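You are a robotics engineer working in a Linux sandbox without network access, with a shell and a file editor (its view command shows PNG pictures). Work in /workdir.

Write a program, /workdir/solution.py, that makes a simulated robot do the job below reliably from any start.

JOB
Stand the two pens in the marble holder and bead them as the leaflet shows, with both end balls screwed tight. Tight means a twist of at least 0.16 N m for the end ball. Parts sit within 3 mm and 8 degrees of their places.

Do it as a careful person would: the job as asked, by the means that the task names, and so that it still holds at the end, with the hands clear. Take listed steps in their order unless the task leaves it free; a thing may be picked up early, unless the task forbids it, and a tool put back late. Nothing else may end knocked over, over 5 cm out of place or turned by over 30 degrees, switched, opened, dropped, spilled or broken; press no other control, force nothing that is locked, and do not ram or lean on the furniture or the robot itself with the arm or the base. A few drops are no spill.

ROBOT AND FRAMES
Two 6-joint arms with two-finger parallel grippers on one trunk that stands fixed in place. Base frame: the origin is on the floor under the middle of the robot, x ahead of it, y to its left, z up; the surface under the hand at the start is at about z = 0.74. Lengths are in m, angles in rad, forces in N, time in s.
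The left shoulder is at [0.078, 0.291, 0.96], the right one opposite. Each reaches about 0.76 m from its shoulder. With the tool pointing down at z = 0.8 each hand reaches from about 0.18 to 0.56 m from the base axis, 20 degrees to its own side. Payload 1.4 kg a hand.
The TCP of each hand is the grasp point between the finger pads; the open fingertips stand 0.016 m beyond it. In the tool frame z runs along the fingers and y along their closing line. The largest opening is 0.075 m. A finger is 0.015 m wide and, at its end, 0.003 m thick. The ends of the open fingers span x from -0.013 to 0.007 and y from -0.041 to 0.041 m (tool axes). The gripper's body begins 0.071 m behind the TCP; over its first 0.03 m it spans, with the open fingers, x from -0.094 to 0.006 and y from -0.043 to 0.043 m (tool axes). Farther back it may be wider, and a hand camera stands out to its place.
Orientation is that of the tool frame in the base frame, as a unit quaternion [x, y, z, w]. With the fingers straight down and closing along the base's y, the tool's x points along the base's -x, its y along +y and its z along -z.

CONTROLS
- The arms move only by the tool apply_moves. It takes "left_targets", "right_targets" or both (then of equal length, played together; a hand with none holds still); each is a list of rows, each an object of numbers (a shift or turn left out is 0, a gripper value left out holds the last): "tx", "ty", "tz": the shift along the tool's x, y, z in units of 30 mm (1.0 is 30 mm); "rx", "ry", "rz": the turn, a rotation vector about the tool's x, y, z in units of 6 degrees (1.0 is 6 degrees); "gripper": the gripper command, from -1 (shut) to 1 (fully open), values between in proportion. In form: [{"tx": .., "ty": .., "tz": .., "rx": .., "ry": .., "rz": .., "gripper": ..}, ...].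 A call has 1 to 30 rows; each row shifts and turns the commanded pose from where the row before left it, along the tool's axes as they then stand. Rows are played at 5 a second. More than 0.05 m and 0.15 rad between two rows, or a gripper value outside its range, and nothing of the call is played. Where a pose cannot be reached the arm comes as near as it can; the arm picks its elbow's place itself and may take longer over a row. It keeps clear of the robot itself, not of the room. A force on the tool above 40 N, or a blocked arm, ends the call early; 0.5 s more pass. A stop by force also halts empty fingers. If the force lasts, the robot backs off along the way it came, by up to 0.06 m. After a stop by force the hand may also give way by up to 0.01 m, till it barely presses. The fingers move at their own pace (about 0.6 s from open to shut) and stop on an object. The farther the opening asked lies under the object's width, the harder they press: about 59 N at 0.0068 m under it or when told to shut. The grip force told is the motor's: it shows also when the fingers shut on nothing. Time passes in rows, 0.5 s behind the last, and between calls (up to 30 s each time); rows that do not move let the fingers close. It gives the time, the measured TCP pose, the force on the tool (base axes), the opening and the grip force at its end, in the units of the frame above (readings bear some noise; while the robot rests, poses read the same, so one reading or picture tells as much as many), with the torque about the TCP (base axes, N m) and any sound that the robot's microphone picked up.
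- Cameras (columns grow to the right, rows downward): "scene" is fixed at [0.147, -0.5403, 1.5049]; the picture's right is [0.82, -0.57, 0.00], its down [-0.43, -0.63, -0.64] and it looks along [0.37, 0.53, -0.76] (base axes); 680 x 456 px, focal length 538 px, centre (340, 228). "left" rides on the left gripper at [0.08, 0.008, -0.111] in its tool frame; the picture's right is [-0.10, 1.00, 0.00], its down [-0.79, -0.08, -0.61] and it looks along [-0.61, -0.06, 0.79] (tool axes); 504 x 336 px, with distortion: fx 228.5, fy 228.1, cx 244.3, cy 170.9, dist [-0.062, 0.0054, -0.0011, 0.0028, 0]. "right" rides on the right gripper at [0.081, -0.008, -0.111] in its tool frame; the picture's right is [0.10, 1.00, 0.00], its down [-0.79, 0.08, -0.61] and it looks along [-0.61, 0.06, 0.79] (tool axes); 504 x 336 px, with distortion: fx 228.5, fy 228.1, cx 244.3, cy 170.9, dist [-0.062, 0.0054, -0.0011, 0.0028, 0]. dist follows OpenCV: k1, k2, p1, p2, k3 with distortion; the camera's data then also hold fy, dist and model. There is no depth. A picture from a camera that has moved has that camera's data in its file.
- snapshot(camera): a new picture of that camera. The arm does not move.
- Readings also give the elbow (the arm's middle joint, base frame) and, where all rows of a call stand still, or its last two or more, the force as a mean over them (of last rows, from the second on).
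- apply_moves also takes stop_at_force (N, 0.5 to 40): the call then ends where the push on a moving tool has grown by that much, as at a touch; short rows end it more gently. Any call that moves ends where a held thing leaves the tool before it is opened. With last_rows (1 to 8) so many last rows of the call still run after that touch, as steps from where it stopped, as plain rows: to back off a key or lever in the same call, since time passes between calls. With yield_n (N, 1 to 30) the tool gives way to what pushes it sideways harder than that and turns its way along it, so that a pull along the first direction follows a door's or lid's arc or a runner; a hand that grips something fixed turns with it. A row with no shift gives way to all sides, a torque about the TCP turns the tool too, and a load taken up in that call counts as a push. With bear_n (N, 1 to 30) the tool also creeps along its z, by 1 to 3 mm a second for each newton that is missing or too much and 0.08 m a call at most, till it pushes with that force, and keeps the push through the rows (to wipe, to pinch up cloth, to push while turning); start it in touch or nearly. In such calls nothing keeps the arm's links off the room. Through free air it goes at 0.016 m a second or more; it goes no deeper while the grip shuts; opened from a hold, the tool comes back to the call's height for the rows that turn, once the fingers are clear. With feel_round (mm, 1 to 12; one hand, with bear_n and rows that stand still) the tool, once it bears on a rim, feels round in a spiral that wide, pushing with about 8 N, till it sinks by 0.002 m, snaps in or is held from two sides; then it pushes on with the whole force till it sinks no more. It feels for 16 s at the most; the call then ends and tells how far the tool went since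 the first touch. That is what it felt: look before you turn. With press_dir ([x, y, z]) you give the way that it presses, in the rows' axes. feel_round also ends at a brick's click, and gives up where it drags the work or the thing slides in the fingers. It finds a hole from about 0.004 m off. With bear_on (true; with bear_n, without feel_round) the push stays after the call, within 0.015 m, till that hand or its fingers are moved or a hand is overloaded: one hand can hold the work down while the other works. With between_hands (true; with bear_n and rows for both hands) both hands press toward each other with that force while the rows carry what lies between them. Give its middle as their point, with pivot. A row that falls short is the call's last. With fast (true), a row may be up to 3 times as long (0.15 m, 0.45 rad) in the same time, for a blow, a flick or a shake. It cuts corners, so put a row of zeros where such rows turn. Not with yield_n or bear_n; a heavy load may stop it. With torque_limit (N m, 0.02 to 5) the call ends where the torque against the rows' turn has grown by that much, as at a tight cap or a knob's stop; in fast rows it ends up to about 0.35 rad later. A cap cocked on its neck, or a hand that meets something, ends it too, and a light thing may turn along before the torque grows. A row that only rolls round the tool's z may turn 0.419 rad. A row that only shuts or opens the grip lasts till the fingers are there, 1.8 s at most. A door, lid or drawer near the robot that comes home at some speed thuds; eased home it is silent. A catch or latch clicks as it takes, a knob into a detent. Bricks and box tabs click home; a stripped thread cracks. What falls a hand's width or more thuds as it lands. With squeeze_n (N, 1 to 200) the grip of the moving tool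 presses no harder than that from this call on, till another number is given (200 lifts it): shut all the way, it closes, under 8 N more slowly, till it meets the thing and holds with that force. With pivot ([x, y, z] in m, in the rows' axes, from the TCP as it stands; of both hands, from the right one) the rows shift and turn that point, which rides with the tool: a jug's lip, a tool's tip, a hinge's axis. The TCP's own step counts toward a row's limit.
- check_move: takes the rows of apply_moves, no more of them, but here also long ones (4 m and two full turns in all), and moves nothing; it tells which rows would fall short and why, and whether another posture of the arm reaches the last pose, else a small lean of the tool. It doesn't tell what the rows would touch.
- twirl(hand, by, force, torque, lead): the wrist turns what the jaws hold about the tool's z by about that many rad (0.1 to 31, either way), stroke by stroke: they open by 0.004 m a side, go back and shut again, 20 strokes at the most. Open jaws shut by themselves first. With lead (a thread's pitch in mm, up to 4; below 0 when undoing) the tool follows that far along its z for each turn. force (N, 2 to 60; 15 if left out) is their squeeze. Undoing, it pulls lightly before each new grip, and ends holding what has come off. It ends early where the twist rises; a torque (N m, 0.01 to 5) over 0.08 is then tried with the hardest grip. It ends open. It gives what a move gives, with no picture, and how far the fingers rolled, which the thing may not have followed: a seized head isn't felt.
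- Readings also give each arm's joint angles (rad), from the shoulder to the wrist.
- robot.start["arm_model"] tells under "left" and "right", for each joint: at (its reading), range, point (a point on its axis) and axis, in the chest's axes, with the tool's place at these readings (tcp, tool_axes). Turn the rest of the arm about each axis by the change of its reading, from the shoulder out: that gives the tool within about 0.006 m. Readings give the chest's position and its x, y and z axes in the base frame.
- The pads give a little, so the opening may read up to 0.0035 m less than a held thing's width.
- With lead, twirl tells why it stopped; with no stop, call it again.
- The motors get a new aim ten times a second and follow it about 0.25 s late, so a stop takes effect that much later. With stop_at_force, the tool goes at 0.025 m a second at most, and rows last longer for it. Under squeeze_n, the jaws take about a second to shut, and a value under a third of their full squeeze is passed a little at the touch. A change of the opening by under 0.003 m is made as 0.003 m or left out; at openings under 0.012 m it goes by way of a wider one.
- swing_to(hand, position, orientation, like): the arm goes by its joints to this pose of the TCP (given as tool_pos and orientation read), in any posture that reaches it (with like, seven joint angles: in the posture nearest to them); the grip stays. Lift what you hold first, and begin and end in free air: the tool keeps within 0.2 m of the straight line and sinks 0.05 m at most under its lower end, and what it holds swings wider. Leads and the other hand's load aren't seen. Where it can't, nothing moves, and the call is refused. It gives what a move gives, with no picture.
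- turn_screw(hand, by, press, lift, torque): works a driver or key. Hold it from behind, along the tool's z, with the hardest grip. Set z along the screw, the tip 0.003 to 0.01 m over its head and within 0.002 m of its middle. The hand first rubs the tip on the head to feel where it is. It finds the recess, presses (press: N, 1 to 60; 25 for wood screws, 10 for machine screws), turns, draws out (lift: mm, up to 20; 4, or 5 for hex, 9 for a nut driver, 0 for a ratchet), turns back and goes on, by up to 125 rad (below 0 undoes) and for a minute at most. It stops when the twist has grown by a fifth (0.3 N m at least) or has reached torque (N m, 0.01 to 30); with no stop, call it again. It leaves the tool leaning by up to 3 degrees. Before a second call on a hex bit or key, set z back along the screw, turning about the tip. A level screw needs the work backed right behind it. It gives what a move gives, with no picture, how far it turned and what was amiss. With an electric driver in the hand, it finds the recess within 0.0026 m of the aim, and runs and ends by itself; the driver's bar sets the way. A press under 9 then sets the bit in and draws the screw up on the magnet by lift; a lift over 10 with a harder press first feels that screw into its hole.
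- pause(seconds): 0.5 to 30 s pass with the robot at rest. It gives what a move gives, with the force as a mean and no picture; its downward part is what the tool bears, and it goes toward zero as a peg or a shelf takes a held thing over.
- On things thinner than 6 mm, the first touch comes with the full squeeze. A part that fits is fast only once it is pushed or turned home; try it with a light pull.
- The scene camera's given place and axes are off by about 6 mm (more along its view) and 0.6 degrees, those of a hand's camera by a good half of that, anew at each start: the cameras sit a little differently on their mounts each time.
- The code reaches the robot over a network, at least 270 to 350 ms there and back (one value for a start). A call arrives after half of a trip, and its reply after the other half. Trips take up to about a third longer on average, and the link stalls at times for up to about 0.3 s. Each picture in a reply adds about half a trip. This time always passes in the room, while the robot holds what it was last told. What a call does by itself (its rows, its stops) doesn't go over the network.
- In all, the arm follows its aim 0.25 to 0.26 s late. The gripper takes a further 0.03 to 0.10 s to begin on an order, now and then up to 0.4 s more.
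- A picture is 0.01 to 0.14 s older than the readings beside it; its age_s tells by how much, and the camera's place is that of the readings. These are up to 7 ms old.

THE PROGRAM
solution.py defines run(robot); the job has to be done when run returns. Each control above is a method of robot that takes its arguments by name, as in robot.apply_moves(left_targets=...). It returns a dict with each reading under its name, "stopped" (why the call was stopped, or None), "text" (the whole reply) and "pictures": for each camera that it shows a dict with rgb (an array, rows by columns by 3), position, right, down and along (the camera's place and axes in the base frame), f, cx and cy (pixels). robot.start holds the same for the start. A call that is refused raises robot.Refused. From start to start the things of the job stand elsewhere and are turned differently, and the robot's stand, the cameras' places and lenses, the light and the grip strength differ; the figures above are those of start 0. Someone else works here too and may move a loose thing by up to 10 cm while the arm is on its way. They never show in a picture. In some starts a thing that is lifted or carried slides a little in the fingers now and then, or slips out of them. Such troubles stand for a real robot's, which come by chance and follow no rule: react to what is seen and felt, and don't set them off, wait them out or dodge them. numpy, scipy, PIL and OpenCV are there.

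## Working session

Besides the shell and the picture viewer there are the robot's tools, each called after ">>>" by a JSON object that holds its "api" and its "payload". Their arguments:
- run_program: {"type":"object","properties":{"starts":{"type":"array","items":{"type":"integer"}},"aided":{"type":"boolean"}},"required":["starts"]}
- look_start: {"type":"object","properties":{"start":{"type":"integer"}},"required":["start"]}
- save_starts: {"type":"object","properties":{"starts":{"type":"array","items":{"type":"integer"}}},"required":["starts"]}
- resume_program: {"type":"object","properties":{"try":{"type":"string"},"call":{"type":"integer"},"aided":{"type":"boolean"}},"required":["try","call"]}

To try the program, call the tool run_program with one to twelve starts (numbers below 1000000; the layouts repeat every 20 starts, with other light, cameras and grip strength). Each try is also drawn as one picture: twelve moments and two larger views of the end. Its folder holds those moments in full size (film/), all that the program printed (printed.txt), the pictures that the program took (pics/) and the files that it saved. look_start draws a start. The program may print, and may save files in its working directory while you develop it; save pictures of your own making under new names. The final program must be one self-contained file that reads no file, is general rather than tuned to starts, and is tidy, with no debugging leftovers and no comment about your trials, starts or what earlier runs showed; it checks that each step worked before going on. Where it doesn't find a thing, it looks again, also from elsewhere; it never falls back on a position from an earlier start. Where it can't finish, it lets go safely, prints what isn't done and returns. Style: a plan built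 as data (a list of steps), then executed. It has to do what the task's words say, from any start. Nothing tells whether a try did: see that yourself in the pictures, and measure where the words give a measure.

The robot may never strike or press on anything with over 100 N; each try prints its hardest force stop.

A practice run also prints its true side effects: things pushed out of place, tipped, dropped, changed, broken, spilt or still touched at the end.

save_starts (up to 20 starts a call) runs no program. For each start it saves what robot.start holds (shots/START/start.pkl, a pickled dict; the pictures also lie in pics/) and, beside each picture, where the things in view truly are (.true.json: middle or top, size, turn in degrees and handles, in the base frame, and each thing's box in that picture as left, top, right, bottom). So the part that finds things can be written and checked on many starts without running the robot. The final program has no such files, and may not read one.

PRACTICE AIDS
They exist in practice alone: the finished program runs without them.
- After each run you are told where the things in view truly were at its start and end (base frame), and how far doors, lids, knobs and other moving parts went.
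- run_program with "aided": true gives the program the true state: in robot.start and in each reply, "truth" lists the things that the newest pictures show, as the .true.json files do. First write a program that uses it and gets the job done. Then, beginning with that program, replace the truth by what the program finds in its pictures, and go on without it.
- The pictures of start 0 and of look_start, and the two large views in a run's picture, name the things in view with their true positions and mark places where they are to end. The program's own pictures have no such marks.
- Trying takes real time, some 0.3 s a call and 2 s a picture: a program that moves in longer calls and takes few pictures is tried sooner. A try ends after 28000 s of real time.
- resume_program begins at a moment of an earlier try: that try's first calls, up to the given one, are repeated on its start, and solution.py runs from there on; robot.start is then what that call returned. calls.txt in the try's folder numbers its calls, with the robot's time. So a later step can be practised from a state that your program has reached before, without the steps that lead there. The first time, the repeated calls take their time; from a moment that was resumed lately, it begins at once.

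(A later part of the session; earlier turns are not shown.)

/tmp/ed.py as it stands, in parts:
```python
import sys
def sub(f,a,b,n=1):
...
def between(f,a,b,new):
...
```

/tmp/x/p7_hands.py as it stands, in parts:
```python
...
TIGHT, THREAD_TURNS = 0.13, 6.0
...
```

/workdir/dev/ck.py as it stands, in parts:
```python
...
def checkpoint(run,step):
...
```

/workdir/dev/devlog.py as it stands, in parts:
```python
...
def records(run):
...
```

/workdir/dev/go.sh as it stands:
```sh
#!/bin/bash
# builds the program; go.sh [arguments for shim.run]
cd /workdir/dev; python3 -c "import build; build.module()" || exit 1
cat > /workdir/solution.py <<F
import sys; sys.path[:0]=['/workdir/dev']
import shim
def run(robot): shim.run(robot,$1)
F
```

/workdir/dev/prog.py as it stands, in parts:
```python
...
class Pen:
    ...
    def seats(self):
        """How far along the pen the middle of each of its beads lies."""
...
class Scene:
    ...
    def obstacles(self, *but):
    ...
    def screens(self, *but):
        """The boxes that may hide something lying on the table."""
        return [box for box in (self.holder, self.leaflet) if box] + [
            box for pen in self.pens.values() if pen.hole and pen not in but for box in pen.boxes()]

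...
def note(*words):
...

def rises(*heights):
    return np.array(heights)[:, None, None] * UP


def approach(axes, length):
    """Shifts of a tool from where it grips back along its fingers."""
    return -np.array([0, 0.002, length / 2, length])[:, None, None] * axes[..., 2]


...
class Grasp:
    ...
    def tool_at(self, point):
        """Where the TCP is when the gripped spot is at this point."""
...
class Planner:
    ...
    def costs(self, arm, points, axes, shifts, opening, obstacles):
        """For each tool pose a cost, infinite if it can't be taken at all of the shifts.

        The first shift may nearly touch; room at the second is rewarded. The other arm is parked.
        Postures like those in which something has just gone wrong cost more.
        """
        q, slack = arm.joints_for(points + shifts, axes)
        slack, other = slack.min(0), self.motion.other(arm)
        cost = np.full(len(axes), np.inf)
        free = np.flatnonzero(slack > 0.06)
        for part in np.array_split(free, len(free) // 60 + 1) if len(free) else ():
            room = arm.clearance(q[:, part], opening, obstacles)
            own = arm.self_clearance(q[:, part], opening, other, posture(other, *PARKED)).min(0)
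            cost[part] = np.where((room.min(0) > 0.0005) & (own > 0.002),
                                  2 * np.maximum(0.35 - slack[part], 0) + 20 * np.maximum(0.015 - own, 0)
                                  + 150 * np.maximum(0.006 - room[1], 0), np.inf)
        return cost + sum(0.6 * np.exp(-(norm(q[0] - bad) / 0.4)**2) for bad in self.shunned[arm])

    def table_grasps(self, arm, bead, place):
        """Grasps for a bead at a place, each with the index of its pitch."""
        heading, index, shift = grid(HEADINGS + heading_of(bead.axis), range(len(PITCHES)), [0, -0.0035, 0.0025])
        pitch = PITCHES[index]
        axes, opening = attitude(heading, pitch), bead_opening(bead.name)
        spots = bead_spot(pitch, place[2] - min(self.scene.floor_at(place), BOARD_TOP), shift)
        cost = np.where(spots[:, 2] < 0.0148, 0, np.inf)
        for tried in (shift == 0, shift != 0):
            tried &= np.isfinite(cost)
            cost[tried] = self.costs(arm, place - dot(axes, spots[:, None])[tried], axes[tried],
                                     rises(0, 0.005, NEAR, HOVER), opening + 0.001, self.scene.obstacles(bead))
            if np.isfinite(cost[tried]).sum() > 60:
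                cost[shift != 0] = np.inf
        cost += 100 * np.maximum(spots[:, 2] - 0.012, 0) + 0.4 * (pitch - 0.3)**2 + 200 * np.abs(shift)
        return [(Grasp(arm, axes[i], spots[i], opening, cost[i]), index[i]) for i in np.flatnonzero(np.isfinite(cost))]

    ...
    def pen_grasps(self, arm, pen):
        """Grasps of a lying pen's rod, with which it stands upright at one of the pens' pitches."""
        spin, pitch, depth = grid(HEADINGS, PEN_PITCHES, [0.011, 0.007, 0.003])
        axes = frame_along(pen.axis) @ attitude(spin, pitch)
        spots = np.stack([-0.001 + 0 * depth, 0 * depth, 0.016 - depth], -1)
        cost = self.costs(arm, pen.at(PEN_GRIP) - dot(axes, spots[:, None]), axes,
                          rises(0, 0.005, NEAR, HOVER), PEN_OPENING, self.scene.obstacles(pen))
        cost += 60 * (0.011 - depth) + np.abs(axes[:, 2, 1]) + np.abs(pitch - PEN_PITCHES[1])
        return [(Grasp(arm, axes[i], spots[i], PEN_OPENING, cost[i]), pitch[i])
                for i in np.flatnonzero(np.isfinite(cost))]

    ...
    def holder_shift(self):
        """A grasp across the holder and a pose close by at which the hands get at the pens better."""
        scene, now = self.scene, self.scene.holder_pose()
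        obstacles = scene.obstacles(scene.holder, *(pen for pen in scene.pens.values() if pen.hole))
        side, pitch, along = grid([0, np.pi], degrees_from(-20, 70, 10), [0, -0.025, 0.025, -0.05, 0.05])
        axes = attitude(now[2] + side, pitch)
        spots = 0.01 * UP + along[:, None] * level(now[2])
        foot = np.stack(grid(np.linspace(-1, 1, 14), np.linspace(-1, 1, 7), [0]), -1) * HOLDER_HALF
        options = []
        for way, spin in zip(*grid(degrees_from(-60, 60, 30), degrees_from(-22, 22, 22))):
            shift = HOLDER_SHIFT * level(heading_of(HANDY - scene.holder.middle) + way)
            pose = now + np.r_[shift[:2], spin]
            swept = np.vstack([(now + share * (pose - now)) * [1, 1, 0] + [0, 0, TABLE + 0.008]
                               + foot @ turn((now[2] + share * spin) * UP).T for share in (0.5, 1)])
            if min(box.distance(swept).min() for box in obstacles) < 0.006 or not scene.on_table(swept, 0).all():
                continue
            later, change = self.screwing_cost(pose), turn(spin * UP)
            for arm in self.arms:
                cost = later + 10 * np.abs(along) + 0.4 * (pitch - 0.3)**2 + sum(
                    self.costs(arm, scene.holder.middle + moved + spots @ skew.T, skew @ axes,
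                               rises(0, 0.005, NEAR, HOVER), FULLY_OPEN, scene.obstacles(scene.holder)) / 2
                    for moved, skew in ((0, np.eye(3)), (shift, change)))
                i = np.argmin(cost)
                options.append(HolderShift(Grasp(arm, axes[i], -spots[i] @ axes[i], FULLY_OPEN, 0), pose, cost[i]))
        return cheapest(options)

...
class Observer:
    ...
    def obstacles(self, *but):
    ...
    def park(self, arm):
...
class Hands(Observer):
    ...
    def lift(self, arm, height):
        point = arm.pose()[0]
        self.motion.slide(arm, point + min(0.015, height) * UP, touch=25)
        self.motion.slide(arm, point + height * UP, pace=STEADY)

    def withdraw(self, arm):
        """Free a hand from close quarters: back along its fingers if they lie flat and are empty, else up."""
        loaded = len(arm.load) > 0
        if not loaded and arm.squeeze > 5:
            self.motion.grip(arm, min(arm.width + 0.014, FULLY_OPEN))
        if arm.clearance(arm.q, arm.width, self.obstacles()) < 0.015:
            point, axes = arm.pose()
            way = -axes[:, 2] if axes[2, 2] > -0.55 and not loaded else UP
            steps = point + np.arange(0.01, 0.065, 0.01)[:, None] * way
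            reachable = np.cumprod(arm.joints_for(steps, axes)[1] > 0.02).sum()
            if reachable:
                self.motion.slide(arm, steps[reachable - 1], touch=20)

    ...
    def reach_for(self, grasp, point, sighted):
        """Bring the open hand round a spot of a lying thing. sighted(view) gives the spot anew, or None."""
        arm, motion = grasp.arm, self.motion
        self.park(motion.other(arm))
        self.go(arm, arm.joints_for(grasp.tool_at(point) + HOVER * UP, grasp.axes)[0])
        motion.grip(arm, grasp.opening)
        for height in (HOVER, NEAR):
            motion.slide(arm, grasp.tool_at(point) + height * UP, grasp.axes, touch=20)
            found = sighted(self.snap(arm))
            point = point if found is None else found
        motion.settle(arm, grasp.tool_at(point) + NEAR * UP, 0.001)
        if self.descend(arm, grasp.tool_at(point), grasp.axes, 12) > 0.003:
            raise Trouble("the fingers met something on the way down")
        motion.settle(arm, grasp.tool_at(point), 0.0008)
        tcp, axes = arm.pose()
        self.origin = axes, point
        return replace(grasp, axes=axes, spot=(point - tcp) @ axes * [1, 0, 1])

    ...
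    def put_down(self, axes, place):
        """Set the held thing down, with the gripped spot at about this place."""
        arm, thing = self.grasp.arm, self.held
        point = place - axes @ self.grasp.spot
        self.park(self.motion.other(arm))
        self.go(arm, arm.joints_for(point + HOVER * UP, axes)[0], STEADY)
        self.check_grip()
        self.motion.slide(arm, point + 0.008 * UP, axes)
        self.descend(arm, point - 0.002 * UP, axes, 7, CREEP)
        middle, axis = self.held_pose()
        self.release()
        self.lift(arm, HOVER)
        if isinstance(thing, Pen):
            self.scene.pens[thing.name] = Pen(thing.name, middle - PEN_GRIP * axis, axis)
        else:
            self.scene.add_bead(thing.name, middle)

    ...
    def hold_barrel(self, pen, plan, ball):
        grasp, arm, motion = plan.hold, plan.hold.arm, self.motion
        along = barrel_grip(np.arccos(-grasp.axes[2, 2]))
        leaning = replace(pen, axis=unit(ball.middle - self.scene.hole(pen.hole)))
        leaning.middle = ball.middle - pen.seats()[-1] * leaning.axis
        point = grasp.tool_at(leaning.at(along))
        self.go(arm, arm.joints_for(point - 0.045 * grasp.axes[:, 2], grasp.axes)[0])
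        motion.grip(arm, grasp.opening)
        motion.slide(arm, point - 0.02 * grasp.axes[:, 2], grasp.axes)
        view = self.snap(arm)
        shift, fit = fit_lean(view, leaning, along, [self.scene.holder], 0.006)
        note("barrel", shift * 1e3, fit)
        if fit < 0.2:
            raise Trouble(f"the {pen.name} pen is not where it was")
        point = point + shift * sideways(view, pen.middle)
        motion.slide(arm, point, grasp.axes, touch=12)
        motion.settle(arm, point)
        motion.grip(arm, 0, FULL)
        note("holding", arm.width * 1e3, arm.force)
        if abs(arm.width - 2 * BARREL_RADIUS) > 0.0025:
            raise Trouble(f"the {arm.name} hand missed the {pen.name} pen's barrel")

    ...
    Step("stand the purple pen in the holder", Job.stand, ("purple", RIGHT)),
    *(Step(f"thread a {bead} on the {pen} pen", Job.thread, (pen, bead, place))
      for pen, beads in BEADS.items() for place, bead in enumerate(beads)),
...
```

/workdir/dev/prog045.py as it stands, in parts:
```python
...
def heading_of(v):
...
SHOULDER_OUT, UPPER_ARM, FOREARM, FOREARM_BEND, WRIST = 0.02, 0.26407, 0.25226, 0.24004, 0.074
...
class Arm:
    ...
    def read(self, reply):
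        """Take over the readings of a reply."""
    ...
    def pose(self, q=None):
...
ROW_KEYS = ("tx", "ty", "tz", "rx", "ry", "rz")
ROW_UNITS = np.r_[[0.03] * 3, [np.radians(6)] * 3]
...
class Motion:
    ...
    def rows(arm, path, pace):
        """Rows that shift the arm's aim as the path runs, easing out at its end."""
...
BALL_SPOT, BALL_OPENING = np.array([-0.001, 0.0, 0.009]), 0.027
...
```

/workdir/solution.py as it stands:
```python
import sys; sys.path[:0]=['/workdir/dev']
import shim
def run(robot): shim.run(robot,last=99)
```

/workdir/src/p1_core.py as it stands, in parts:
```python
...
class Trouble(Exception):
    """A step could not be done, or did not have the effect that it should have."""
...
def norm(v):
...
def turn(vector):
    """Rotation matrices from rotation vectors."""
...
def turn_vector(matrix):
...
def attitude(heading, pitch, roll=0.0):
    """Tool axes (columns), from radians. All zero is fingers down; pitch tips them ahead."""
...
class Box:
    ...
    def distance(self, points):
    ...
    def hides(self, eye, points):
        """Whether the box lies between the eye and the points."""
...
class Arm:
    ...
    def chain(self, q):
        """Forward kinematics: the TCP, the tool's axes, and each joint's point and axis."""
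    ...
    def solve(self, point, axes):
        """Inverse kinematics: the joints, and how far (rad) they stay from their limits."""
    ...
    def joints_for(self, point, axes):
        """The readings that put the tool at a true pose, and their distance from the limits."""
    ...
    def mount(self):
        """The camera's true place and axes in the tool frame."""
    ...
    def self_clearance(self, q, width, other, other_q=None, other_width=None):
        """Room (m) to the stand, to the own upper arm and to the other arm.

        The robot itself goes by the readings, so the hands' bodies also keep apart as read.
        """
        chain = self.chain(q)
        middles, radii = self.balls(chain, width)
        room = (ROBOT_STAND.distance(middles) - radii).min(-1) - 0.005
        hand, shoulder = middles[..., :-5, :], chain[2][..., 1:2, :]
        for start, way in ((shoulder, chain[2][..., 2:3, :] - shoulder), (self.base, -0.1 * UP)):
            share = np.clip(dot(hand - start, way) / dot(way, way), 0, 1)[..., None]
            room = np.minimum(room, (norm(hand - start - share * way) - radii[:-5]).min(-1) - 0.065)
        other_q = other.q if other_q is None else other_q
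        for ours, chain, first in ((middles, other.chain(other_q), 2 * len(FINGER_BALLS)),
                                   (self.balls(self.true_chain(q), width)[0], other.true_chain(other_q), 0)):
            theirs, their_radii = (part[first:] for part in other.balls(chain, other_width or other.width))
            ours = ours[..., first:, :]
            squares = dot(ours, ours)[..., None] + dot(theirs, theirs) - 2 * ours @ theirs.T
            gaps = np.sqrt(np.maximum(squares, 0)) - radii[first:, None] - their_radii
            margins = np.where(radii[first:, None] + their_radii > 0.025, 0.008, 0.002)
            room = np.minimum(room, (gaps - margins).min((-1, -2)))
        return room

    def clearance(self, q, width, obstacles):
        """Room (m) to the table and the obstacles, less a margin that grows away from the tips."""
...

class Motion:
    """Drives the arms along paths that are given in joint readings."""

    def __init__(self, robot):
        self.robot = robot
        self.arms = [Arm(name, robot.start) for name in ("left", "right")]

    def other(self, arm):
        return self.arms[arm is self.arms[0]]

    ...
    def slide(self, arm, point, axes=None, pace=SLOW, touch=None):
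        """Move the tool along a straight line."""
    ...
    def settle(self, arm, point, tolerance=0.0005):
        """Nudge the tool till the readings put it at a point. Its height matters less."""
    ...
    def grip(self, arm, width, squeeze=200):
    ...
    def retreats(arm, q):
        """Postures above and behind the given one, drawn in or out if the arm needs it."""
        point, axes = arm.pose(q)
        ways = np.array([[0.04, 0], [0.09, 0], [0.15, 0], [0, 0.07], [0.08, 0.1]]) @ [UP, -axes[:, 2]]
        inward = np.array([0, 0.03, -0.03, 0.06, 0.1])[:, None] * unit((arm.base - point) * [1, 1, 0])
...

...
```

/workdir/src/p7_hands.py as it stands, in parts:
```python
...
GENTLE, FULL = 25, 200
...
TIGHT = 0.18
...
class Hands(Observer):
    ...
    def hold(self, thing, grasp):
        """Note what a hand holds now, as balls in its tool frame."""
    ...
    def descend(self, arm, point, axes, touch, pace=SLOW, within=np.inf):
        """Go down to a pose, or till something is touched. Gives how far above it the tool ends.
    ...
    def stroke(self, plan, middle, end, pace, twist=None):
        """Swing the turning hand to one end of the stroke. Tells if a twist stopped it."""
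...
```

```bash
cd /workdir/dev; cat > e1.py <<'E'
from ed import *
sub('p1','''        room = (ROBOT_STAND.distance(middles) - radii).min(-1) - 0.005
        hand, shoulder = middles[..., :-5, :], chain[2][..., 1:2, :]
        for start, way in ((shoulder, chain[2][..., 2:3, :] - shoulder), (self.base, -0.1 * UP)):
            share = np.clip(dot(hand - start, way) / dot(way, way), 0, 1)[..., None]
            room = np.minimum(room, (norm(hand - start - share * way) - radii[:-5]).min(-1) - 0.065)
''','''        room = (ROBOT_STAND.distance(middles) - radii).min(-1) - 0.007
        hand, shoulder = middles[..., :-5, :], chain[2][..., 1:2, :]
        for start, way, radius in ((shoulder, chain[2][..., 2:3, :] - shoulder, 0.065),
                                   (self.base, -0.1 * UP, 0.075), (other.base, -0.1 * UP, 0.08)):
            share = np.clip(dot(hand - start, way) / dot(way, way), 0, 1)[..., None]
            room = np.minimum(room, (norm(hand - start - share * way) - radii[:-5]).min(-1) - radius)
''')
sub('p1','"""Room (m) to the stand, to the own upper arm and to the other arm.','"""Room (m) to the stand, the arms\' bases, the own upper arm and the other arm.')
sub('p1','''class Motion:
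''','''def way_up(point):
    """The way up from a place, per unit of height. Beside the robot's stand it leans away from that."""
    return UP + [np.clip(10 * (0.21 - point[0]), 0, 0.4), 0, 0]


class Motion:
''')
sub('p1','@ [UP, -axes[:, 2]]','@ [way_up(point), -axes[:, 2]]')
sub('p4','''        return [box for box in (self.holder, self.leaflet) if box] + [
''','''        return [box for box in (ROBOT_STAND, self.holder, self.leaflet) if box] + [
''')
sub('p5','''def rises(*heights):
    return np.array(heights)[:, None, None] * UP
''','''def rises(*heights):
    return np.array(heights)[:, None, None] * UP


def lift_from(place):
    """Shifts of a tool from where it grips a lying thing up to where it hovers."""
    return np.array([0, 0.005, NEAR, HOVER])[:, None, None] * way_up(place)
''')
sub('p5','rises(0, 0.005, NEAR, HOVER), opening + 0.001','lift_from(place), opening + 0.001')
sub('p5','rises(0, 0.005, NEAR, HOVER), PEN_OPENING','lift_from(pen.at(PEN_GRIP)), PEN_OPENING')
sub('p5','rises(0, 0.005, NEAR, HOVER), FULLY_OPEN','lift_from(scene.holder.middle), FULLY_OPEN')
sub('p5','''        cost += 100 * np.maximum(spots[:, 2] - 0.012, 0) + 0.4 * (pitch - 0.3)**2 + 200 * np.abs(shift)
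''','''        eyes = place + NEAR * way_up(place) + dot(axes, (arm.mount()[0] - spots)[:, None])
        cost += 0.5 * np.any([box.hides(place, eyes) for box in self.scene.screens()], 0)
        cost += 100 * np.maximum(spots[:, 2] - 0.012, 0) + 0.4 * (pitch - 0.3)**2 + 200 * np.abs(shift)
''')
sub('p5','+ 20 * np.maximum(0.015 - own, 0)','+ 3000 * np.maximum(0.015 - own, 0)**2')
sub('p7','''        self.motion.slide(arm, point + min(0.015, height) * UP, touch=25)
        self.motion.slide(arm, point + height * UP, pace=STEADY)
''','''        self.motion.slide(arm, point + min(0.015, height) * way_up(point), touch=25)
        self.motion.slide(arm, point + height * way_up(point), pace=STEADY)
''')
sub('p7','and not loaded else UP','and not loaded else way_up(point)')
sub('p7','''        arm, motion = grasp.arm, self.motion
        self.park(motion.other(arm))
        self.go(arm, arm.joints_for(grasp.tool_at(point) + HOVER * UP, grasp.axes)[0])
        motion.grip(arm, grasp.opening)
        for height in (HOVER, NEAR):
            motion.slide(arm, grasp.tool_at(point) + height * UP, grasp.axes, touch=20)
''','''        arm, motion, up = grasp.arm, self.motion, way_up(point)
        self.park(motion.other(arm))
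        motion.grip(arm, grasp.opening)
        self.go(arm, arm.joints_for(grasp.tool_at(point) + HOVER * up, grasp.axes)[0])
        for height in (HOVER, NEAR):
            motion.slide(arm, grasp.tool_at(point) + height * up, grasp.axes, touch=20)
''')
sub('p7','motion.settle(arm, grasp.tool_at(point) + NEAR * UP, 0.001)','motion.settle(arm, grasp.tool_at(point) + NEAR * up, 0.001)')
sub('p7','arm.joints_for(point + HOVER * UP, axes)[0], STEADY)','arm.joints_for(point + HOVER * way_up(place), axes)[0], STEADY)')
sub('p7','self.motion.slide(arm, point + 0.008 * UP, axes)','self.motion.slide(arm, point + 0.008 * way_up(place), axes)')
sub('p7','''        self.go(arm, arm.joints_for(point - 0.045 * grasp.axes[:, 2], grasp.axes)[0])
        motion.grip(arm, grasp.opening)
''','''        motion.grip(arm, grasp.opening)
        self.go(arm, arm.joints_for(point - 0.045 * grasp.axes[:, 2], grasp.axes)[0])
''')
sub('p8','f"thread a {bead} on the {pen} pen"','f"thread bead {place + 1} of the {pen} pen ({bead})"')
E
python3 e1.py; ./go.sh last=99; for s in 123 124 127 128 137 139; do grep -n -B3 "PRINT Trouble" /workdir/runs/046_start$s/notes.txt | cut -c1-120 | awk -v s=$s '{print s" "$0}' | grep -A0 -E "stroke|Trouble|trimmed|holding|ball at" | tail -22; done
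```

```text
123 427-653 1139 stroke 2.43 2 13.5 57.8 [4.4 2.9 4.2] -0.1 10.1
--
123 429-658 1153 stroke 2.65 3 13.5 58 [3.5 3.2 2.3] -0.05 10.1
123 430:660 1158 PRINT Trouble: the gold pen's end ball sticks before it is home.
--
123 444-704 1233 ball at [584.3 -54.9 911.9] [-1.5 0.1 -0.6]
123 445-712 1249 stroke 2.89 0 13.6 57.8 [-5.7 3.6 2.4] 0.06 10.1
123 446-722 1269 stroke 3.13 0 13.4 58 [-4.4 2.7 2.5] 0.03 10.1
123 447:726 1279 PRINT Trouble: the left arm cannot reach along the line.
--
123 471-808 1478 stroke 5.06 0 13.7 58.1 [-7.8 -2.7 0.2] 0.08 10.1
--
123 473-814 1496 stroke 5.32 1 13.4 57 [6.8 5.2 3.4] -0.09 10.1
123 474:817 1504 PRINT Trouble: the right arm cannot reach along the line.
--
123 584-1090 2099 stroke 6.11 0 13.4 57.7 [6.1 4.1 3.2] 0.09 10.1
--
123 586-1100 2117 stroke 6.18 1 13.5 58 [-5.4 -1.3 0.7] -0.12 10.1
123 587:1102 2120 PRINT Trouble: the right arm cannot reach along the line.
124 92:197 392 PRINT Trouble: the fingers met something on the way down.
--
124 289-598 1107 stroke 1.83 0 13.3 49.9 [-0.1 0.7 1.6] 0.08 10.4
124 290-604 1123 stroke 2.09 0 13.3 50.3 [-9.3 -7.5 -1.3] 0.14 10.4
124 291-614 1144 stroke 2.35 0 13.3 49.9 [-8.1 -9 -3.8] 0.09 10.4
124 292:616 1150 PRINT Trouble: the right arm cannot reach along the line.
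--
124 378-902 1804 stroke 3.65 0 13.3 50.1 [-7.2 -7.4 -3.4] 0.06 10.4
124 379-910 1824 stroke 3.98 0 13.3 49.9 [-5.3 -6.6 -2.1] 0.06 10.4
124 380-920 1847 stroke 4.31 0 13.3 50.5 [5.9 8.6 3.1] 0.05 10.4
124 381:922 1853 PRINT Trouble: the right arm cannot reach along the line.
127 370-638 1126 stroke 1.23 0 13.3 54.1 [-3.7 -2.6 -1] 0.03 10
127 371-643 1138 stroke 1.44 0 13.7 54.5 [-3.1 -4 -1.8] 0.08 10
--
127 373:649 1151 PRINT Trouble: the right arm falls short.
--
127 455-914 1791 stroke 2.73 0 13.3 53.8 [-8.9 -6.8 -0.6] 0.04 10
127 456-922 1812 stroke 3.03 0 13.3 54.5 [-7.6 -6.2 -3.8] 0.02 10
127 457-927 1828 stroke 3.34 0 13.3 54.1 [7.2 5.1 1.4] 0.1 10
127 458:930 1836 PRINT Trouble: the right arm cannot reach along the line.
--
127 486-1046 2111 stroke 6.32 2 13.7 54.1 [-8.9 -4.4 -0.6] -0.02 10
--
127 488-1054 2123 stroke 6.34 3 13.3 53.7 [8.2 0.9 3.4] 0.02 10
127 489:1056 2126 PRINT Trouble: the right arm cannot reach along the line.
128 106:208 380 PRINT Trouble: the green melon is no longer where it was.
--
128 324:479 793 PRINT Trouble: the brown barrel is no longer where it was.
--
128 476-772 1356 stroke 5.51 0 13.5 58.2 [9 -2.2 2.1] 0.1 10
128 477-779 1373 stroke 5.8 0 13.5 57.7 [10.8 -3.1 -0.2] 0.03 10
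128 478-785 1392 stroke 6.09 0 13.8 57.8 [8.4 -2.6 -1.4] 0.03 10
128 479:787 1397 PRINT Trouble: the left arm cannot reach along the line.
--
128 554-975 1715 stroke 1.45 0 13.5 58.1 [-7.6 4 2.3] 0.02 10
128 555-979 1727 stroke 1.66 0 13.2 58 [-6.6 3.7 1.2] 0.06 10
128 556-989 1744 stroke 1.87 0 13.5 58 [-5.8 4.9 3.1] 0.08 10
128 557:993 1753 PRINT Trouble: the left arm cannot reach along the line.
--
128 598-1153 2103 stroke 6.11 2 13.5 57.4 [8.6 -4.7 4.4] -0.14 10
--
128 600-1158 2113 stroke 6.18 3 13.5 58 [1.9 -0.6 1.9] -0.11 10
128 601:1160 2116 PRINT Trouble: the left arm cannot reach along the line.
137 21:60 126 PRINT Trouble: the fingers met something on the way down.
--
137 286:440 735 PRINT Trouble: the yellow hexagon is no longer where it was.
--
137 590-834 1344 stroke 2.9 0 13.6 53 [-3.7 -4.5 -2.4] 0.05 9.9
137 591-839 1358 stroke 3.19 0 13.4 53.1 [-5.2 -5.2 -1.8] 0.04 9.9
--
137 593:849 1378 PRINT Trouble: the right arm falls short.
139 508-825 1447 stroke 3.27 0 13 50.1 [-7.7 -1.1 4.9] 0.14 10.3
--
139 510-830 1462 stroke 3.48 1 13.1 50.1 [1.2 3.4 3.9] -0.06 10.3
139 511:832 1467 PRINT Trouble: the right arm cannot reach along the line.
--
139 544-954 1751 stroke 6.12 2 13.7 49.4 [1.7 0 0.7] -0.05 10.3
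--
139 546-959 1757 stroke 6.13 3 13.5 50.3 [6.1 2 2.4] -0.1 10.3
139 547:962 1762 PRINT Trouble: the right arm cannot reach along the line.
--
139 620-1159 2150 stroke 2.81 0 13.7 49.8 [-6.8 -3.6 1] 0.05 10.3
139 621-1164 2166 stroke 3.04 0 13.5 49.7 [-7.7 -4.6 -0.7] 0 10.3
139 622-1170 2183 stroke 3.27 0 13.7 49.6 [-9.1 -5.3 -0.1] 0.08 10.3
139 623:1172 2188 PRINT Trouble: the right arm cannot reach along the line.
```

```bash
cd /workdir/dev; cat > t56.py <<'E'
"t56.py run step a b: replay a tighten step, printing each move's pose, heading, slack and aim offset"
from ck import *
import prog045
run,step,a,b=sys.argv[1],int(sys.argv[2]),int(sys.argv[3]),int(sys.argv[4])
job,n=checkpoint(run,step); run=os.path.basename(glob.glob('/workdir/runs/'+run+'*')[0])
first=int(open(f'/workdir/runs/{run}/notes.txt').readline().split()[0])
for i,(nm,k,r) in enumerate(records(run)):
    if a<=i+first<=b and not isinstance(r,str) and nm=='apply_moves':
        arm=job.arms['right_targets' in k]; arm.read(r); rows=k[arm.name+'_targets']; p,R=arm.pose()
        lim=np.minimum(arm.q-arm.low,arm.high-arm.q); tot=np.array([[x.get(c,0) for c in ROW_KEYS] for x in rows]).sum(0)*ROW_UNITS
        print(i+first,arm.name[0],len(rows),'grip' if 'gripper' in rows[0] else (tot[:3]*1e3).round(1),arm.q.round(2),'lim%d %.2f bend %.2f'%(lim.argmin(),lim.min(),arm.q[2]-FOREARM_BEND),((p+R@BALL_SPOT)*1e3).round(1),'h%.0f p%.1f'%(np.degrees(heading_of(R[:,1]))-90,np.degrees(np.arccos(-R[2,2]))),arm.force.round(0),(r['stopped'] or '')[:20])
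E
python3 t56.py 046_start124 15 590 616; python3 t56.py 046_start139 15 815 832
```

```text
590 r 1 grip [ 0.38  0.97  0.78  0.92  0.9  -0.86] lim3 0.61 bend 0.54 [555.1  -3.8 912.5] h79 p48.7 [-1. -0.  1.] 
591 r 25 [ 2.1 -3.  -8.3] [0.68 0.95 0.82 0.89 2.26 0.67] lim3 0.65 bend 0.58 [553.3   1.1 911.5] h-14 p47.5 [-3. -4. -1.] 
592 r 1 grip [0.68 0.95 0.82 0.89 2.26 0.66] lim3 0.65 bend 0.58 [553.2  -0.6 911.8] h-14 p47.7 [-8. -8. -2.] 
593 r 16 [-0.5  5.   7.9] [ 0.38  0.99  0.74  0.96  0.89 -0.86] lim3 0.57 bend 0.50 [554.5  -4.  915.3] h80 p48.4 [2. 1. 1.] 
594 r 1 [ 0.7 -0.1  1.3] [ 0.38  0.99  0.76  0.95  0.9  -0.86] lim3 0.58 bend 0.52 [553.2  -4.5 911.7] h79 p48.1 [-2. -1.  0.] 
595 r 1 [-1.4 -0.8 -0.2] [ 0.38  1.    0.74  0.97  0.9  -0.86] lim3 0.57 bend 0.50 [554.   -3.4 911.9] h79 p48.1 [-12.  -4.  -2.] 
596 r 1 [-0.7 -0.3 -0.7] [ 0.38  1.    0.73  0.97  0.9  -0.86] lim3 0.57 bend 0.49 [554.8  -3.2 913.4] h80 p48.2 [-5. -0. -1.] 
597 r 1 grip [ 0.38  1.01  0.71  0.98  0.89 -0.86] lim3 0.56 bend 0.47 [556.1  -3.5 913.7] h79 p48.4 [-2. -0. -1.] 
598 r 25 [ 1.8 -6.5 -8.4] [0.68 0.99 0.74 0.94 2.26 0.66] lim3 0.59 bend 0.50 [554.7   1.9 913.2] h-14 p47.2 [-0.  1.  2.] 
599 r 1 grip [0.68 0.99 0.75 0.94 2.26 0.66] lim3 0.60 bend 0.51 [555.7   0.  911.4] h-14 p47.5 [ 3.  1. -0.] 
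600 r 16 [-0.   8.4  7.8] [ 0.38  1.03  0.67  1.02  0.89 -0.86] lim3 0.52 bend 0.43 [553.   -2.8 913.9] h79 p47.9 [4. 2. 1.] 
601 r 1 [ 0.6 -1.2  0.2] [ 0.38  1.03  0.67  1.02  0.89 -0.86] lim3 0.52 bend 0.43 [553.7  -3.8 911.6] h79 p47.8 [-3. -1.  0.] 
602 r 1 [-0.9 -0.5 -0.5] [ 0.38  1.04  0.64  1.03  0.89 -0.86] lim3 0.50 bend 0.40 [555.1  -3.4 911.9] h79 p47.8 [-11.  -3.  -3.] 
603 r 1 grip [ 0.38  1.05  0.63  1.04  0.89 -0.87] lim3 0.50 bend 0.39 [556.9  -3.8 912.1] h80 p47.8 [2. 2. 1.] 
604 r 25 [  1.6 -10.   -8.6] [0.68 1.01 0.71 0.98 2.25 0.66] lim3 0.56 bend 0.47 [554.2   0.6 910.5] h-14 p46.2 [-9. -8. -1.] 
605 r 1 grip [0.68 1.02 0.68 1.   2.26 0.66] lim3 0.54 bend 0.44 [555.4  -0.1 912.5] h-14 p46.5 [0. 1. 1.] 
606 r 16 [ 0.2 11.7  7.7] [ 0.38  1.05  0.64  1.05  0.89 -0.86] lim3 0.48 bend 0.40 [552.   -5.2 907.5] h79 p47.0 [12.  4.  0.] 
607 r 4 [-5.  -1.7 -2.4] [ 0.38  1.09  0.54  1.11  0.89 -0.86] lim3 0.43 bend 0.30 [554.9  -3.8 914.5] h79 p47.1 [5. 2. 1.] 
608 r 1 [0.7 0.1 1.2] [ 0.38  1.1   0.52  1.12  0.89 -0.86] lim3 0.42 bend 0.28 [555.7  -3.5 913.3] h79 p47.1 [-2. -0. -0.] 
609 r 1 [0.5 0.7 0.4] [ 0.38  1.06  0.59  1.07  0.9  -0.86] lim3 0.46 bend 0.35 [555.   -2.6 914.3] h79 p47.4 [-10.  -3.  -2.] 
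610 r 1 [ 1.1 -0.   0.4] [ 0.38  1.07  0.58  1.08  0.89 -0.86] lim3 0.46 bend 0.34 [555.7  -2.  915.9] h80 p47.5 [-10.  -3.  -2.] 
611 r 3 [3.1 0.5 1.3] [ 0.38  1.05  0.63  1.04  0.89 -0.86] lim3 0.49 bend 0.39 [554.4  -4.1 909. ] h79 p47.3 [-5. -2. -2.] 
612 r 1 [-3.1  0.2 -2.3] [ 0.38  1.06  0.61  1.06  0.9  -0.86] lim3 0.48 bend 0.37 [553.8  -3.6 911.6] h79 p47.2 [ 4.  1. -1.] 
613 r 1 grip [ 0.38  1.06  0.6   1.06  0.91 -0.86] lim3 0.47 bend 0.36 [555.9  -4.3 912.2] h79 p46.9 [7. 2. 0.] 
614 r 25 [  2.6 -14.3  -8.7] [0.68 1.04 0.63 1.04 2.24 0.66] lim3 0.50 bend 0.39 [552.5   2.7 910.6] h-13 p45.1 [-8. -9. -4.] 
615 r 1 grip [0.68 1.05 0.61 1.05 2.26 0.65] lim3 0.49 bend 0.37 [554.8  -1.  914.2] h-14 p46.3 [6. 7. 2.] 
616 r 16 [ 1.  17.   7.3] [ 0.38  1.1   0.55  1.14  0.89 -0.87] lim3 0.40 bend 0.31 [547.1  -7.2 904.9] h80 p46.0 [13.  4.  1.] 
815 r 13 [-0.5 -2.  -3. ] [ 0.26  1.05  0.76  0.56  0.84 -0.5 ] lim2 0.72 bend 0.52 [628.3 -29.1 911.6] h65 p58.5 [-13.  -2.  -0.] 
816 r 3 [ 0.6 -4.6 -0.1] [ 0.26  1.09  0.69  0.6   0.84 -0.51] lim2 0.65 bend 0.45 [632.5 -31.1 910.3] h65 p58.4 [-13.  -2.  -2.] 
817 r 1 grip [ 0.26  1.09  0.69  0.6   0.84 -0.51] lim2 0.65 bend 0.45 [633.  -30.9 910.5] h65 p58.3 [4. 1. 2.] 
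818 r 22 [ 1.5 -1.1  2.1] [0.56 1.05 0.75 0.57 2.2  0.49] lim2 0.71 bend 0.51 [633.4 -24.3 910.6] h-12 p56.5 [5. 4. 2.] stopped in row 22 (r
819 r 1 grip [0.56 1.04 0.75 0.58 2.21 0.48] lim2 0.72 bend 0.51 [631.1 -28.3 910.4] h-12 p56.4 [-1.  0.  3.] 
820 r 13 [-0.1  0.5 -4.8] [ 0.26  1.09  0.68  0.62  0.84 -0.5 ] lim2 0.64 bend 0.44 [629.7 -28.4 913.4] h65 p58.0 [-1. -0.  1.] 
821 r 1 [ 2.9 -4.  -0.1] [ 0.26  1.11  0.65  0.64  0.84 -0.5 ] lim2 0.61 bend 0.41 [632.1 -30.4 910.9] h65 p58.0 [-7. -1. -1.] 
822 r 1 [ 0.5 -0.5 -0.4] [ 0.26  1.1   0.66  0.63  0.84 -0.5 ] lim2 0.63 bend 0.42 [631.4 -31.2 908.5] h64 p57.8 [2. 2. 0.] 
823 r 1 [-1.3 -0.5 -0.7] [ 0.26  1.11  0.63  0.64  0.84 -0.5 ] lim2 0.60 bend 0.39 [633.1 -31.4 911. ] h65 p58.0 [-4. -0. -0.] 
824 r 1 grip [ 0.25  1.13  0.6   0.66  0.83 -0.5 ] lim2 0.57 bend 0.36 [634.2 -31.7 911.7] h65 p58.2 [-3. -0.  0.] 
825 r 22 [ 1.8 -3.8  3.9] [0.57 1.11 0.62 0.67 2.22 0.54] lim2 0.59 bend 0.38 [633.  -22.8 910.4] h-14 p55.8 [-8. -1.  5.] 
826 r 1 grip [0.57 1.11 0.6  0.7  2.24 0.52] lim2 0.57 bend 0.36 [631.3 -28.6 910.9] h-14 p55.7 [-10.  -4.   6.] 
827 r 13 [-0.1  4.3 -3.5] [ 0.26  1.12  0.61  0.67  0.84 -0.49] lim2 0.58 bend 0.37 [631.6 -30.7 909.2] h64 p57.4 [-13.  -2.  -2.] 
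828 r 1 [-0.7 -0.6 -0.7] [ 0.26  1.14  0.58  0.68  0.84 -0.49] lim2 0.55 bend 0.34 [633.1 -31.5 910. ] h64 p57.4 [-14.  -3.  -2.] 
829 r 1 grip [ 0.26  1.15  0.55  0.71  0.85 -0.5 ] lim2 0.52 bend 0.31 [633.8 -32.6 909.5] h64 p57.0 [8. 2. 2.] 
830 r 21 [ 2.8 -6.6  3.5] [0.56 1.11 0.62 0.68 2.19 0.5 ] lim2 0.58 bend 0.38 [631.6 -22.  908.8] h-11 p54.4 [1. 3. 4.] stopped in row 21 (r
831 r 1 grip [0.56 1.1  0.63 0.69 2.2  0.49] lim2 0.59 bend 0.39 [629.9 -26.7 909.1] h-11 p54.2 [-4. -3.  3.] 
832 r 13 [ 1.   6.8 -7.9] [ 0.26  1.17  0.5   0.78  0.83 -0.49] lim2 0.46 bend 0.26 [623.3 -28.5 908.8] h65 p56.1 [-9. -2.  0.] 
```

```bash
cd /workdir/dev; python3 - <<'E'
import glob
for f in sorted(glob.glob('/workdir/runs/04[3-6]*/notes.txt')):
    last=0; out=[]
    for l in open(f):
        w=l.split()
        if 'CHECKPOINT' in l:
            if out: print(f.split('/')[-2],' '.join(out))
            last=0; out=[]
        if 'PRINT Trouble' in l and last: out.append('T')
        if len(w)>3 and w[2]=='stroke':
            t=float(w[3]); 
            if w[4]!='0' or t>5.9: out.append('%.2f(%s%d)'%(t,'s' if w[4]!='0' else '-',round((t-last)*360)))
            last=t
E
```

```text
045_start100 0.36(s129) 0.72(s130) 1.08(s130) 1.44(s130) 1.80(s130) 2.16(s130) 2.52(s130) 2.88(s130) 3.24(s130) 3.59(s126) 3.95(s130) 4.31(s130) 4.67(s130) 5.03(s130) 5.39(s130) 5.75(s130) 6.11(s130) 6.41(s108) T 6.44(s11) 6.45(s4) 6.48(s11)
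045_start106 0.23(s85) 0.47(s84) 0.70(s85) 0.94(s84) 1.17(s85) 1.41(s86) 1.64(s83) 1.88(s86) 2.11(s83) 2.35(s86) 2.58(s83) 2.82(s86) 3.05(s83) 3.29(s86) 3.52(s83) 3.76(s86) 3.99(s83) 4.23(s86) 4.46(s83) 4.70(s86) 4.93(s83) 5.17(s86) 5.40(s83) 5.64(s86) 5.88(s86) 6.10(s79) 6.13(s11) 6.15(s7)
045_start111 0.32(s115) 0.64(s114) 0.95(s115) 1.27(s114) 1.59(s115) 1.91(s115) 2.22(s112) 2.54(s115) 2.86(s115) 3.18(s115) 3.50(s115) 3.81(s112) 4.13(s115) 4.45(s115) T 4.77(s115) 5.08(s112) 5.40(s115) 5.72(s115) 6.04(s115) 6.06(s7) 6.09(s11) 6.12(s11)
046_start123 2.19(s90) 2.43(s86) 2.65(s79) T T 5.32(s94) T 5.57(s90) 5.99(s50) 6.00(s4) 6.00(s0)
046_start123 6.11(-130) 6.18(s25) T 6.41(s83) 6.45(s14) 6.46(s4)
046_start124 T 5.94(-101) 6.01(s25) 6.03(s7) 6.04(s4)
046_start124 T 6.04(-122) 6.06(s7) 6.08(s7) 6.43(-126) 6.46(s11) 6.48(s7) 6.51(s11)
046_start127 T 5.88(s43) 5.89(s4) 5.90(s4)
046_start127 T 6.07(-108) 6.21(s50) 6.32(s40) 6.34(s7) T 6.64(-108) 6.66(s7) 6.66(s0) 6.67(s4)
046_start128 6.09(-104) T 6.11(s7) 6.12(s4) 6.12(s0)
046_start128 T 5.99(-65) 6.05(s22) 6.11(s22) 6.18(s25) T 6.19(s4) 6.19(s0) 6.19(s0)
046_start136 5.98(-79) 6.07(s32) 6.09(s7) 6.11(s7)
046_start137 T 5.78(s29) 5.79(s4) 5.80(s4)
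046_start137 5.94(-58) 6.00(s22) 6.01(s4) 6.02(s4)
046_start139 2.41(s76) 2.84(s76) 3.05(s76) 3.48(s76) T 5.97(-68) 6.12(s54) 6.12(s0) 6.13(s4) T 6.13(s0) 6.14(s4) 6.15(s4)
046_start139 T 5.94(-79) 6.06(s43) 6.08(s7) 6.11(s11)
```

```bash
cd /workdir/dev; cat > e2.py <<'E'
from ed import *
between('p7','''        axes = attitude(plan.headings[0], plan.pitch)
        self.descend(arm, top''','''            motion.grip(arm, BALL_OPENING)
            if pen.turns > enough''','''        axes = attitude(plan.headings[0], plan.pitch)
        self.descend(arm, top - axes @ BALL_SPOT, axes, 12)
        stops, seat, enough = 0, pen.seats()[-1], max(pen.turns, THREAD_TURNS) + 2
        while stops < 3:
            middle = top - (seat - pen.seats()[-1]) * UP
            motion.slide(arm, middle - axes @ BALL_SPOT, axes)
            motion.settle(arm, middle - arm.pose()[1] @ BALL_SPOT, 0.0008)
            motion.grip(arm, 0, FULL)
            if abs(arm.width - KINDS["end ball"].width + 0.001) > 0.003:
                raise Trouble(f"the {arm.name} hand missed the {pen.name} pen's end ball")
            begun = arm.pose()[1]
            stopped = self.stroke(plan, middle, -1, STEADY, TIGHT)
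            turned = norm(turn_vector(arm.pose()[1] @ begun.T))
            stops = stops + 1 if stopped and turned < 0.5 else 0
            pen.turns += turned / (2 * np.pi)
            note("stroke", pen.turns, int(stopped), arm.width * 1e3, arm.squeeze, arm.force, arm.torque[2], plan.hold.arm.width * 1e3)
''')
E
python3 e2.py; sed -n '/def screw_down/,$p' ../src/p7_hands.py | tail -22; grep -nE "shift|barred|holder|track|Trouble|examined end" /workdir/runs/046_start136/notes.txt | cut -c1-150 | head -70; python3 tt.py 046_start136 0 2000 holder 0.57 0.03 | cut -c1-80
```

```text
        stops, seat, enough = 0, pen.seats()[-1], max(pen.turns, THREAD_TURNS) + 2
        while stops < 3:
            middle = top - (seat - pen.seats()[-1]) * UP
            motion.slide(arm, middle - axes @ BALL_SPOT, axes)
            motion.settle(arm, middle - arm.pose()[1] @ BALL_SPOT, 0.0008)
            motion.grip(arm, 0, FULL)
            if abs(arm.width - KINDS["end ball"].width + 0.001) > 0.003:
                raise Trouble(f"the {arm.name} hand missed the {pen.name} pen's end ball")
            begun = arm.pose()[1]
            stopped = self.stroke(plan, middle, -1, STEADY, TIGHT)
            turned = norm(turn_vector(arm.pose()[1] @ begun.T))
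            stops = stops + 1 if stopped and turned < 0.5 else 0
            pen.turns += turned / (2 * np.pi)
            note("stroke", pen.turns, int(stopped), arm.width * 1e3, arm.squeeze, arm.force, arm.torque[2], plan.hold.arm.width * 1e3)
            motion.grip(arm, BALL_OPENING)
            if pen.turns > enough:
                raise Trouble(f"the {pen.name} pen's end ball does not get tight")
            self.stroke(plan, middle, 0, FAST)
        if pen.turns < THREAD_TURNS - 1:
            raise Trouble(f"the {pen.name} pen's end ball sticks before it is home")
        self.lift(arm, 0.03)
        self.withdraw(plan.hold.arm)
3:44 72 holder [0.6 0 -1.6] 0.344 0.237 0.216 0.229
9:44 72 holder [0.6 0 -1.6] 0.403 0.229 0.208 0.22
13:44 72 STEP place_holder
14:46 97 track [0.7 0.3 -7] 0.49
26:66 136 track [-0.1 -0.2 16.4] 0.344
40:97 194 track [-1 -0.8 4] 0.41
119:208 374 PRINT Trouble: the green melon is no longer where it was.
121:212 380 track [0.5 -1.2 6.3] 0.498
123:222 401 PRINT Trouble: the green melon is no longer where it was.
125:227 411 track [-0.5 0.1 -6.2] 0.52
127:237 432 PRINT Trouble: the green melon is no longer where it was.
129:242 442 track [0.614 0.221 0.48] 0.519
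259:432 715 track [-0.8 -0.6 6.6] 0.519
431:627 1002 examined end ball [0.439 0.333 0.751] [0 0 1] 0.047 2
451:667 1058 track [0.5 -0.2 -3.9] 0.511
502:887 1604 examined end ball [0.644 0.036 0.75] [0 0 1] 0.0331 3
503:887 1604 PRINT Trouble: the end ball is out of reach.
505:890 1610 track [-1.9 -0.9 -3.4] 0.495
506:900 1639 examined end ball [0.644 0.036 0.75] [0 0 1] 0.0319 4
507:900 1639 PRINT Trouble: the end ball is out of reach.
509:903 1644 track [-3.7 -4.1 -4.9] 0.303
511:923 1707 examined end ball [0.642 0.036 0.751] [0 0 1] 0.0571 2
512:923 1707 PRINT Trouble: the end ball is out of reach.
514:926 1712 track [-1.8 -1.3 66.2] 0.292
515:930 1726 examined end ball [0.642 0.035 0.751] [0 0 1] 0.0476 2
516:930 1726 PRINT Trouble: the end ball is out of reach.
518:933 1731 track [-0.3 0.4 75.8] 0.318
519:937 1745 examined end ball [0.643 0.035 0.75] [0 0 1] 0.0488 2
520:937 1745 PRINT Trouble: the end ball is out of reach.
522:940 1750 track [-1.2 -0.8 8.4] 0.325
523:944 1764 examined end ball [0.642 0.036 0.75] [0 0 1] 0.0663 2
524:944 1764 PRINT Trouble: the end ball is out of reach.
0 0.0 [0.572, 0.026, 0.768] tilt 0 
902 1644.4 [0.537, 0.031, 0.768] tilt 0 
```

```bash
cd /workdir/dev; python3 - <<'E'
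from devlog import records
last=None
for i,(n,k,r) in enumerate(records('046_start136')):
    if isinstance(r,str): continue
    for t in r.get('truth',[]):
        if 'holder' in t['name']:
            c=(tuple(t['centre']),t.get('turn',t.get('yaw')))
            if c!=last: print(i,c, list(t.keys()) if last is None else ''); last=c
E
python3 t30.py 046_start136 887 906; python3 pics.py a.png 4 0.9 046_start136:890,893,895,897,900,903,926,933
```

```text
0 ((0.572, 0.026, 0.768), -92.0) ['name', 'centre', 'size', 'yaw', 'tilt', 'foot_top_z']
734 ((0.572, 0.025, 0.768), -92.0) 
736 ((0.571, 0.025, 0.768), -92.0) 
902 ((0.537, 0.031, 0.768), -67.0) 
887 snapshot left 0 {'camera': 'left'} None None [[0], [0]]
888 pause  0 {'seconds': 0.5} 1606.3 None [[2.0, -0.6, 0.0], [0.5, -0.2, 1.1]]
889 apply_moves  13 {} 1609.7 None [[-4.6, 2.5, -1.9], [0.8, -0.4, 1.4]]
890 snapshot left 0 {'camera': 'left'} None None [[0], [0]]
891 apply_moves  13 {} 1614.1 None [[1.7, -0.2, 1.7], [0.6, -0.7, 0.3]]
892 snapshot left 0 {'camera': 'left'} None None [[0], [0]]
893 apply_moves  16 {} 1618.9 None [[1.2, 1.1, 2.5], [0.0, 0.4, 0.3]]
894 apply_moves  17 {} 1623.1 None [[1.0, -0.2, 0.5], [-7.7, -0.8, 0.4]]
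895 snapshot right 0 {'camera': 'right'} None None [[0], [0]]
896 apply_moves  17 {} 1628.2 None [[0.9, 0.5, 0.2], [-0.1, -1.0, -0.7]]
897 apply_moves  16 {} 1632.2 None [[-4.5, 1.2, -0.8], [0.0, -0.3, 0.5]]
898 snapshot left 0 {'camera': 'left'} None None [[0], [0]]
899 apply_moves  26 {} 1639.1 None [[0.7, -0.7, 2.2], [0.0, -0.4, 0.5]]
900 snapshot left 0 {'camera': 'left'} None None [[0], [0]]
901 pause  0 {'seconds': 0.5} 1641.5 None [[-0.7, 0.6, 1.2], [0.4, 0.2, 0.1]]
902 apply_moves  10 {} 1644.4 None [[-6.1, 4.3, -3.4], [0.7, -1.0, -0.6]]
903 snapshot left 0 {'camera': 'left'} None None [[0], [0]]
904 apply_moves  27 {} 1651.6 None [[-2.4, 0.8, 1.6], [-0.5, -1.1, -0.6]]
905 snapshot left 0 {'camera': 'left'} None None [[0], [0]]
906 apply_moves  24 {} 1657.9 None [[-6.0, 2.2, -0.4], [0.8, 0.5, 0.8]]
```

View /workdir/tmp/a.png

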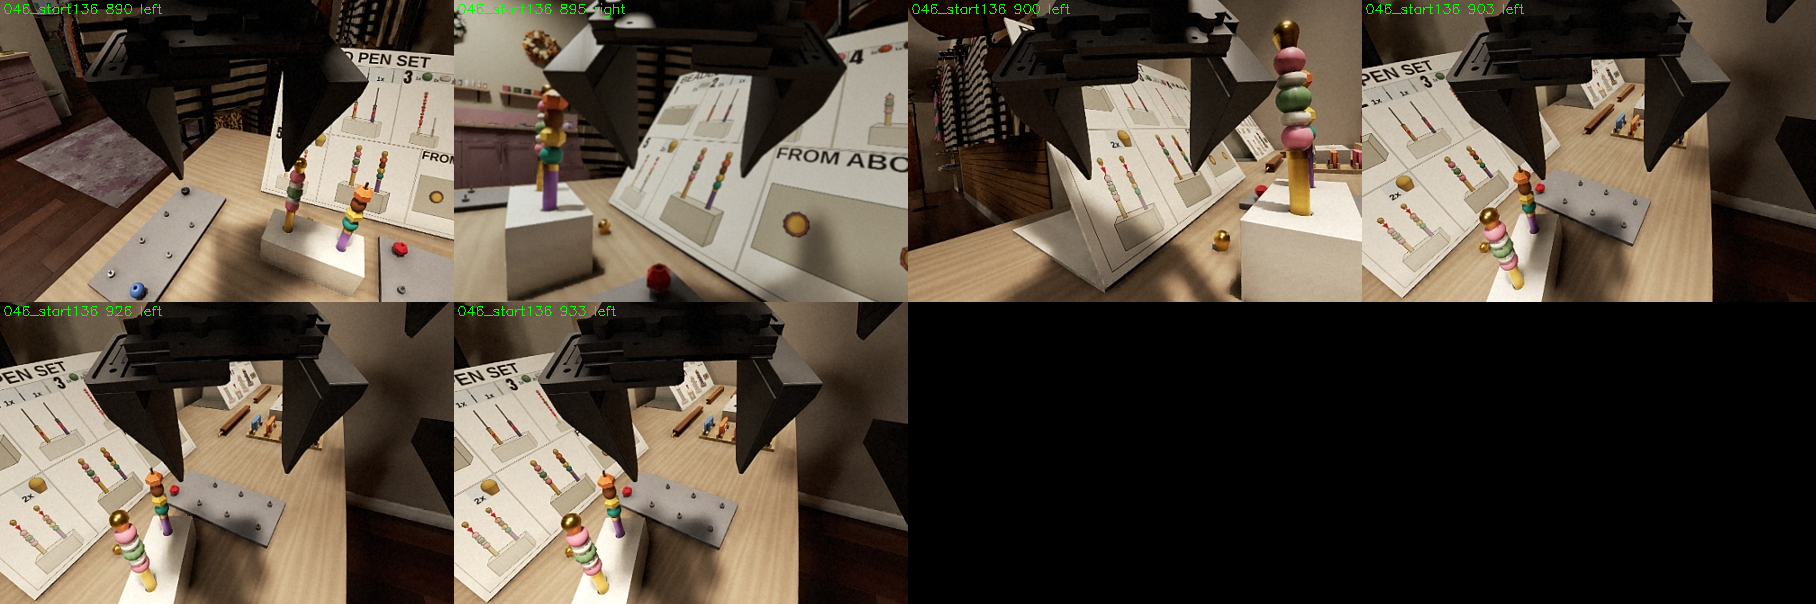

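```bash
cd /workdir/dev; cat > t57.py <<'E'
"t57.py run step call: clearance along the commanded path of a call, in the scene of the checkpoint"
from ck import *
run,step,call=sys.argv[1],int(sys.argv[2]),int(sys.argv[3])
job,n=checkpoint(run,step); run=os.path.basename(glob.glob('/workdir/runs/'+run+'*')[0])
first=int(open(f'/workdir/runs/{run}/notes.txt').readline().split()[0])
for i,(nm,k,r) in enumerate(records(run)):
    if i+first==call:
        arm=job.arms['right_targets' in k]; p,R=arm.chain(arm.q)[:2]
        for row in k[arm.name+'_targets']:
            v=np.array([row.get(c,0) for c in ROW_KEYS])*ROW_UNITS
            for s in range(3):
                p=p+R@v[:3]/3; R=R@turn(v[3:]/3); q=arm.solve(p,R)[0]
            print((p*1e3).round(),round(arm.clearance(q,arm.width,job.scene.obstacles())*1e3,1))
        print(r['text'][:300]); break
    if not isinstance(r,str) and nm not in('snapshot','check_move'):
        for a in job.arms: a.read(r)
E
python3 t57.py 046_start136 16 902; grep -iE "someone|moved|side eff" /workdir/runs/046_start136/*.txt | head -5; python3 tt.py 046_start136 0 2000 "end ball" 0.64 0.03
```

```text
[661. 114. 868.] 23.9
[643.  99. 883.] 6.9
[619.  80. 892.] -11.8
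[593.  64. 902.] 12.0
[566.  51. 913.] 14.1
[537.  40. 924.] -7.4
[509.  33. 936.] 23.5
[479.  27. 949.] 30.0
[450.  25. 962.] 30.0
[442.  24. 965.] 30.0
clock: 1644.4
left_tool_pos: [0.442, 0.0231, 0.9624]
left_orientation: [0.499, 0.849, -0.1, 0.14]
left_wrist_force: [-6.1, 4.3, -3.4]
left_wrist_torque: [-0.09, -0.05, -0.03]
left_gripper_width: 0.075
left_grasp_force: 0.1
left_joint angles: [0.604, 0.703, 0.0, 0.937, 1.204, 1.395, -0.433]
left_elbo
0 0.0 [0.636, 0.032, 0.749] tilt 0 
```

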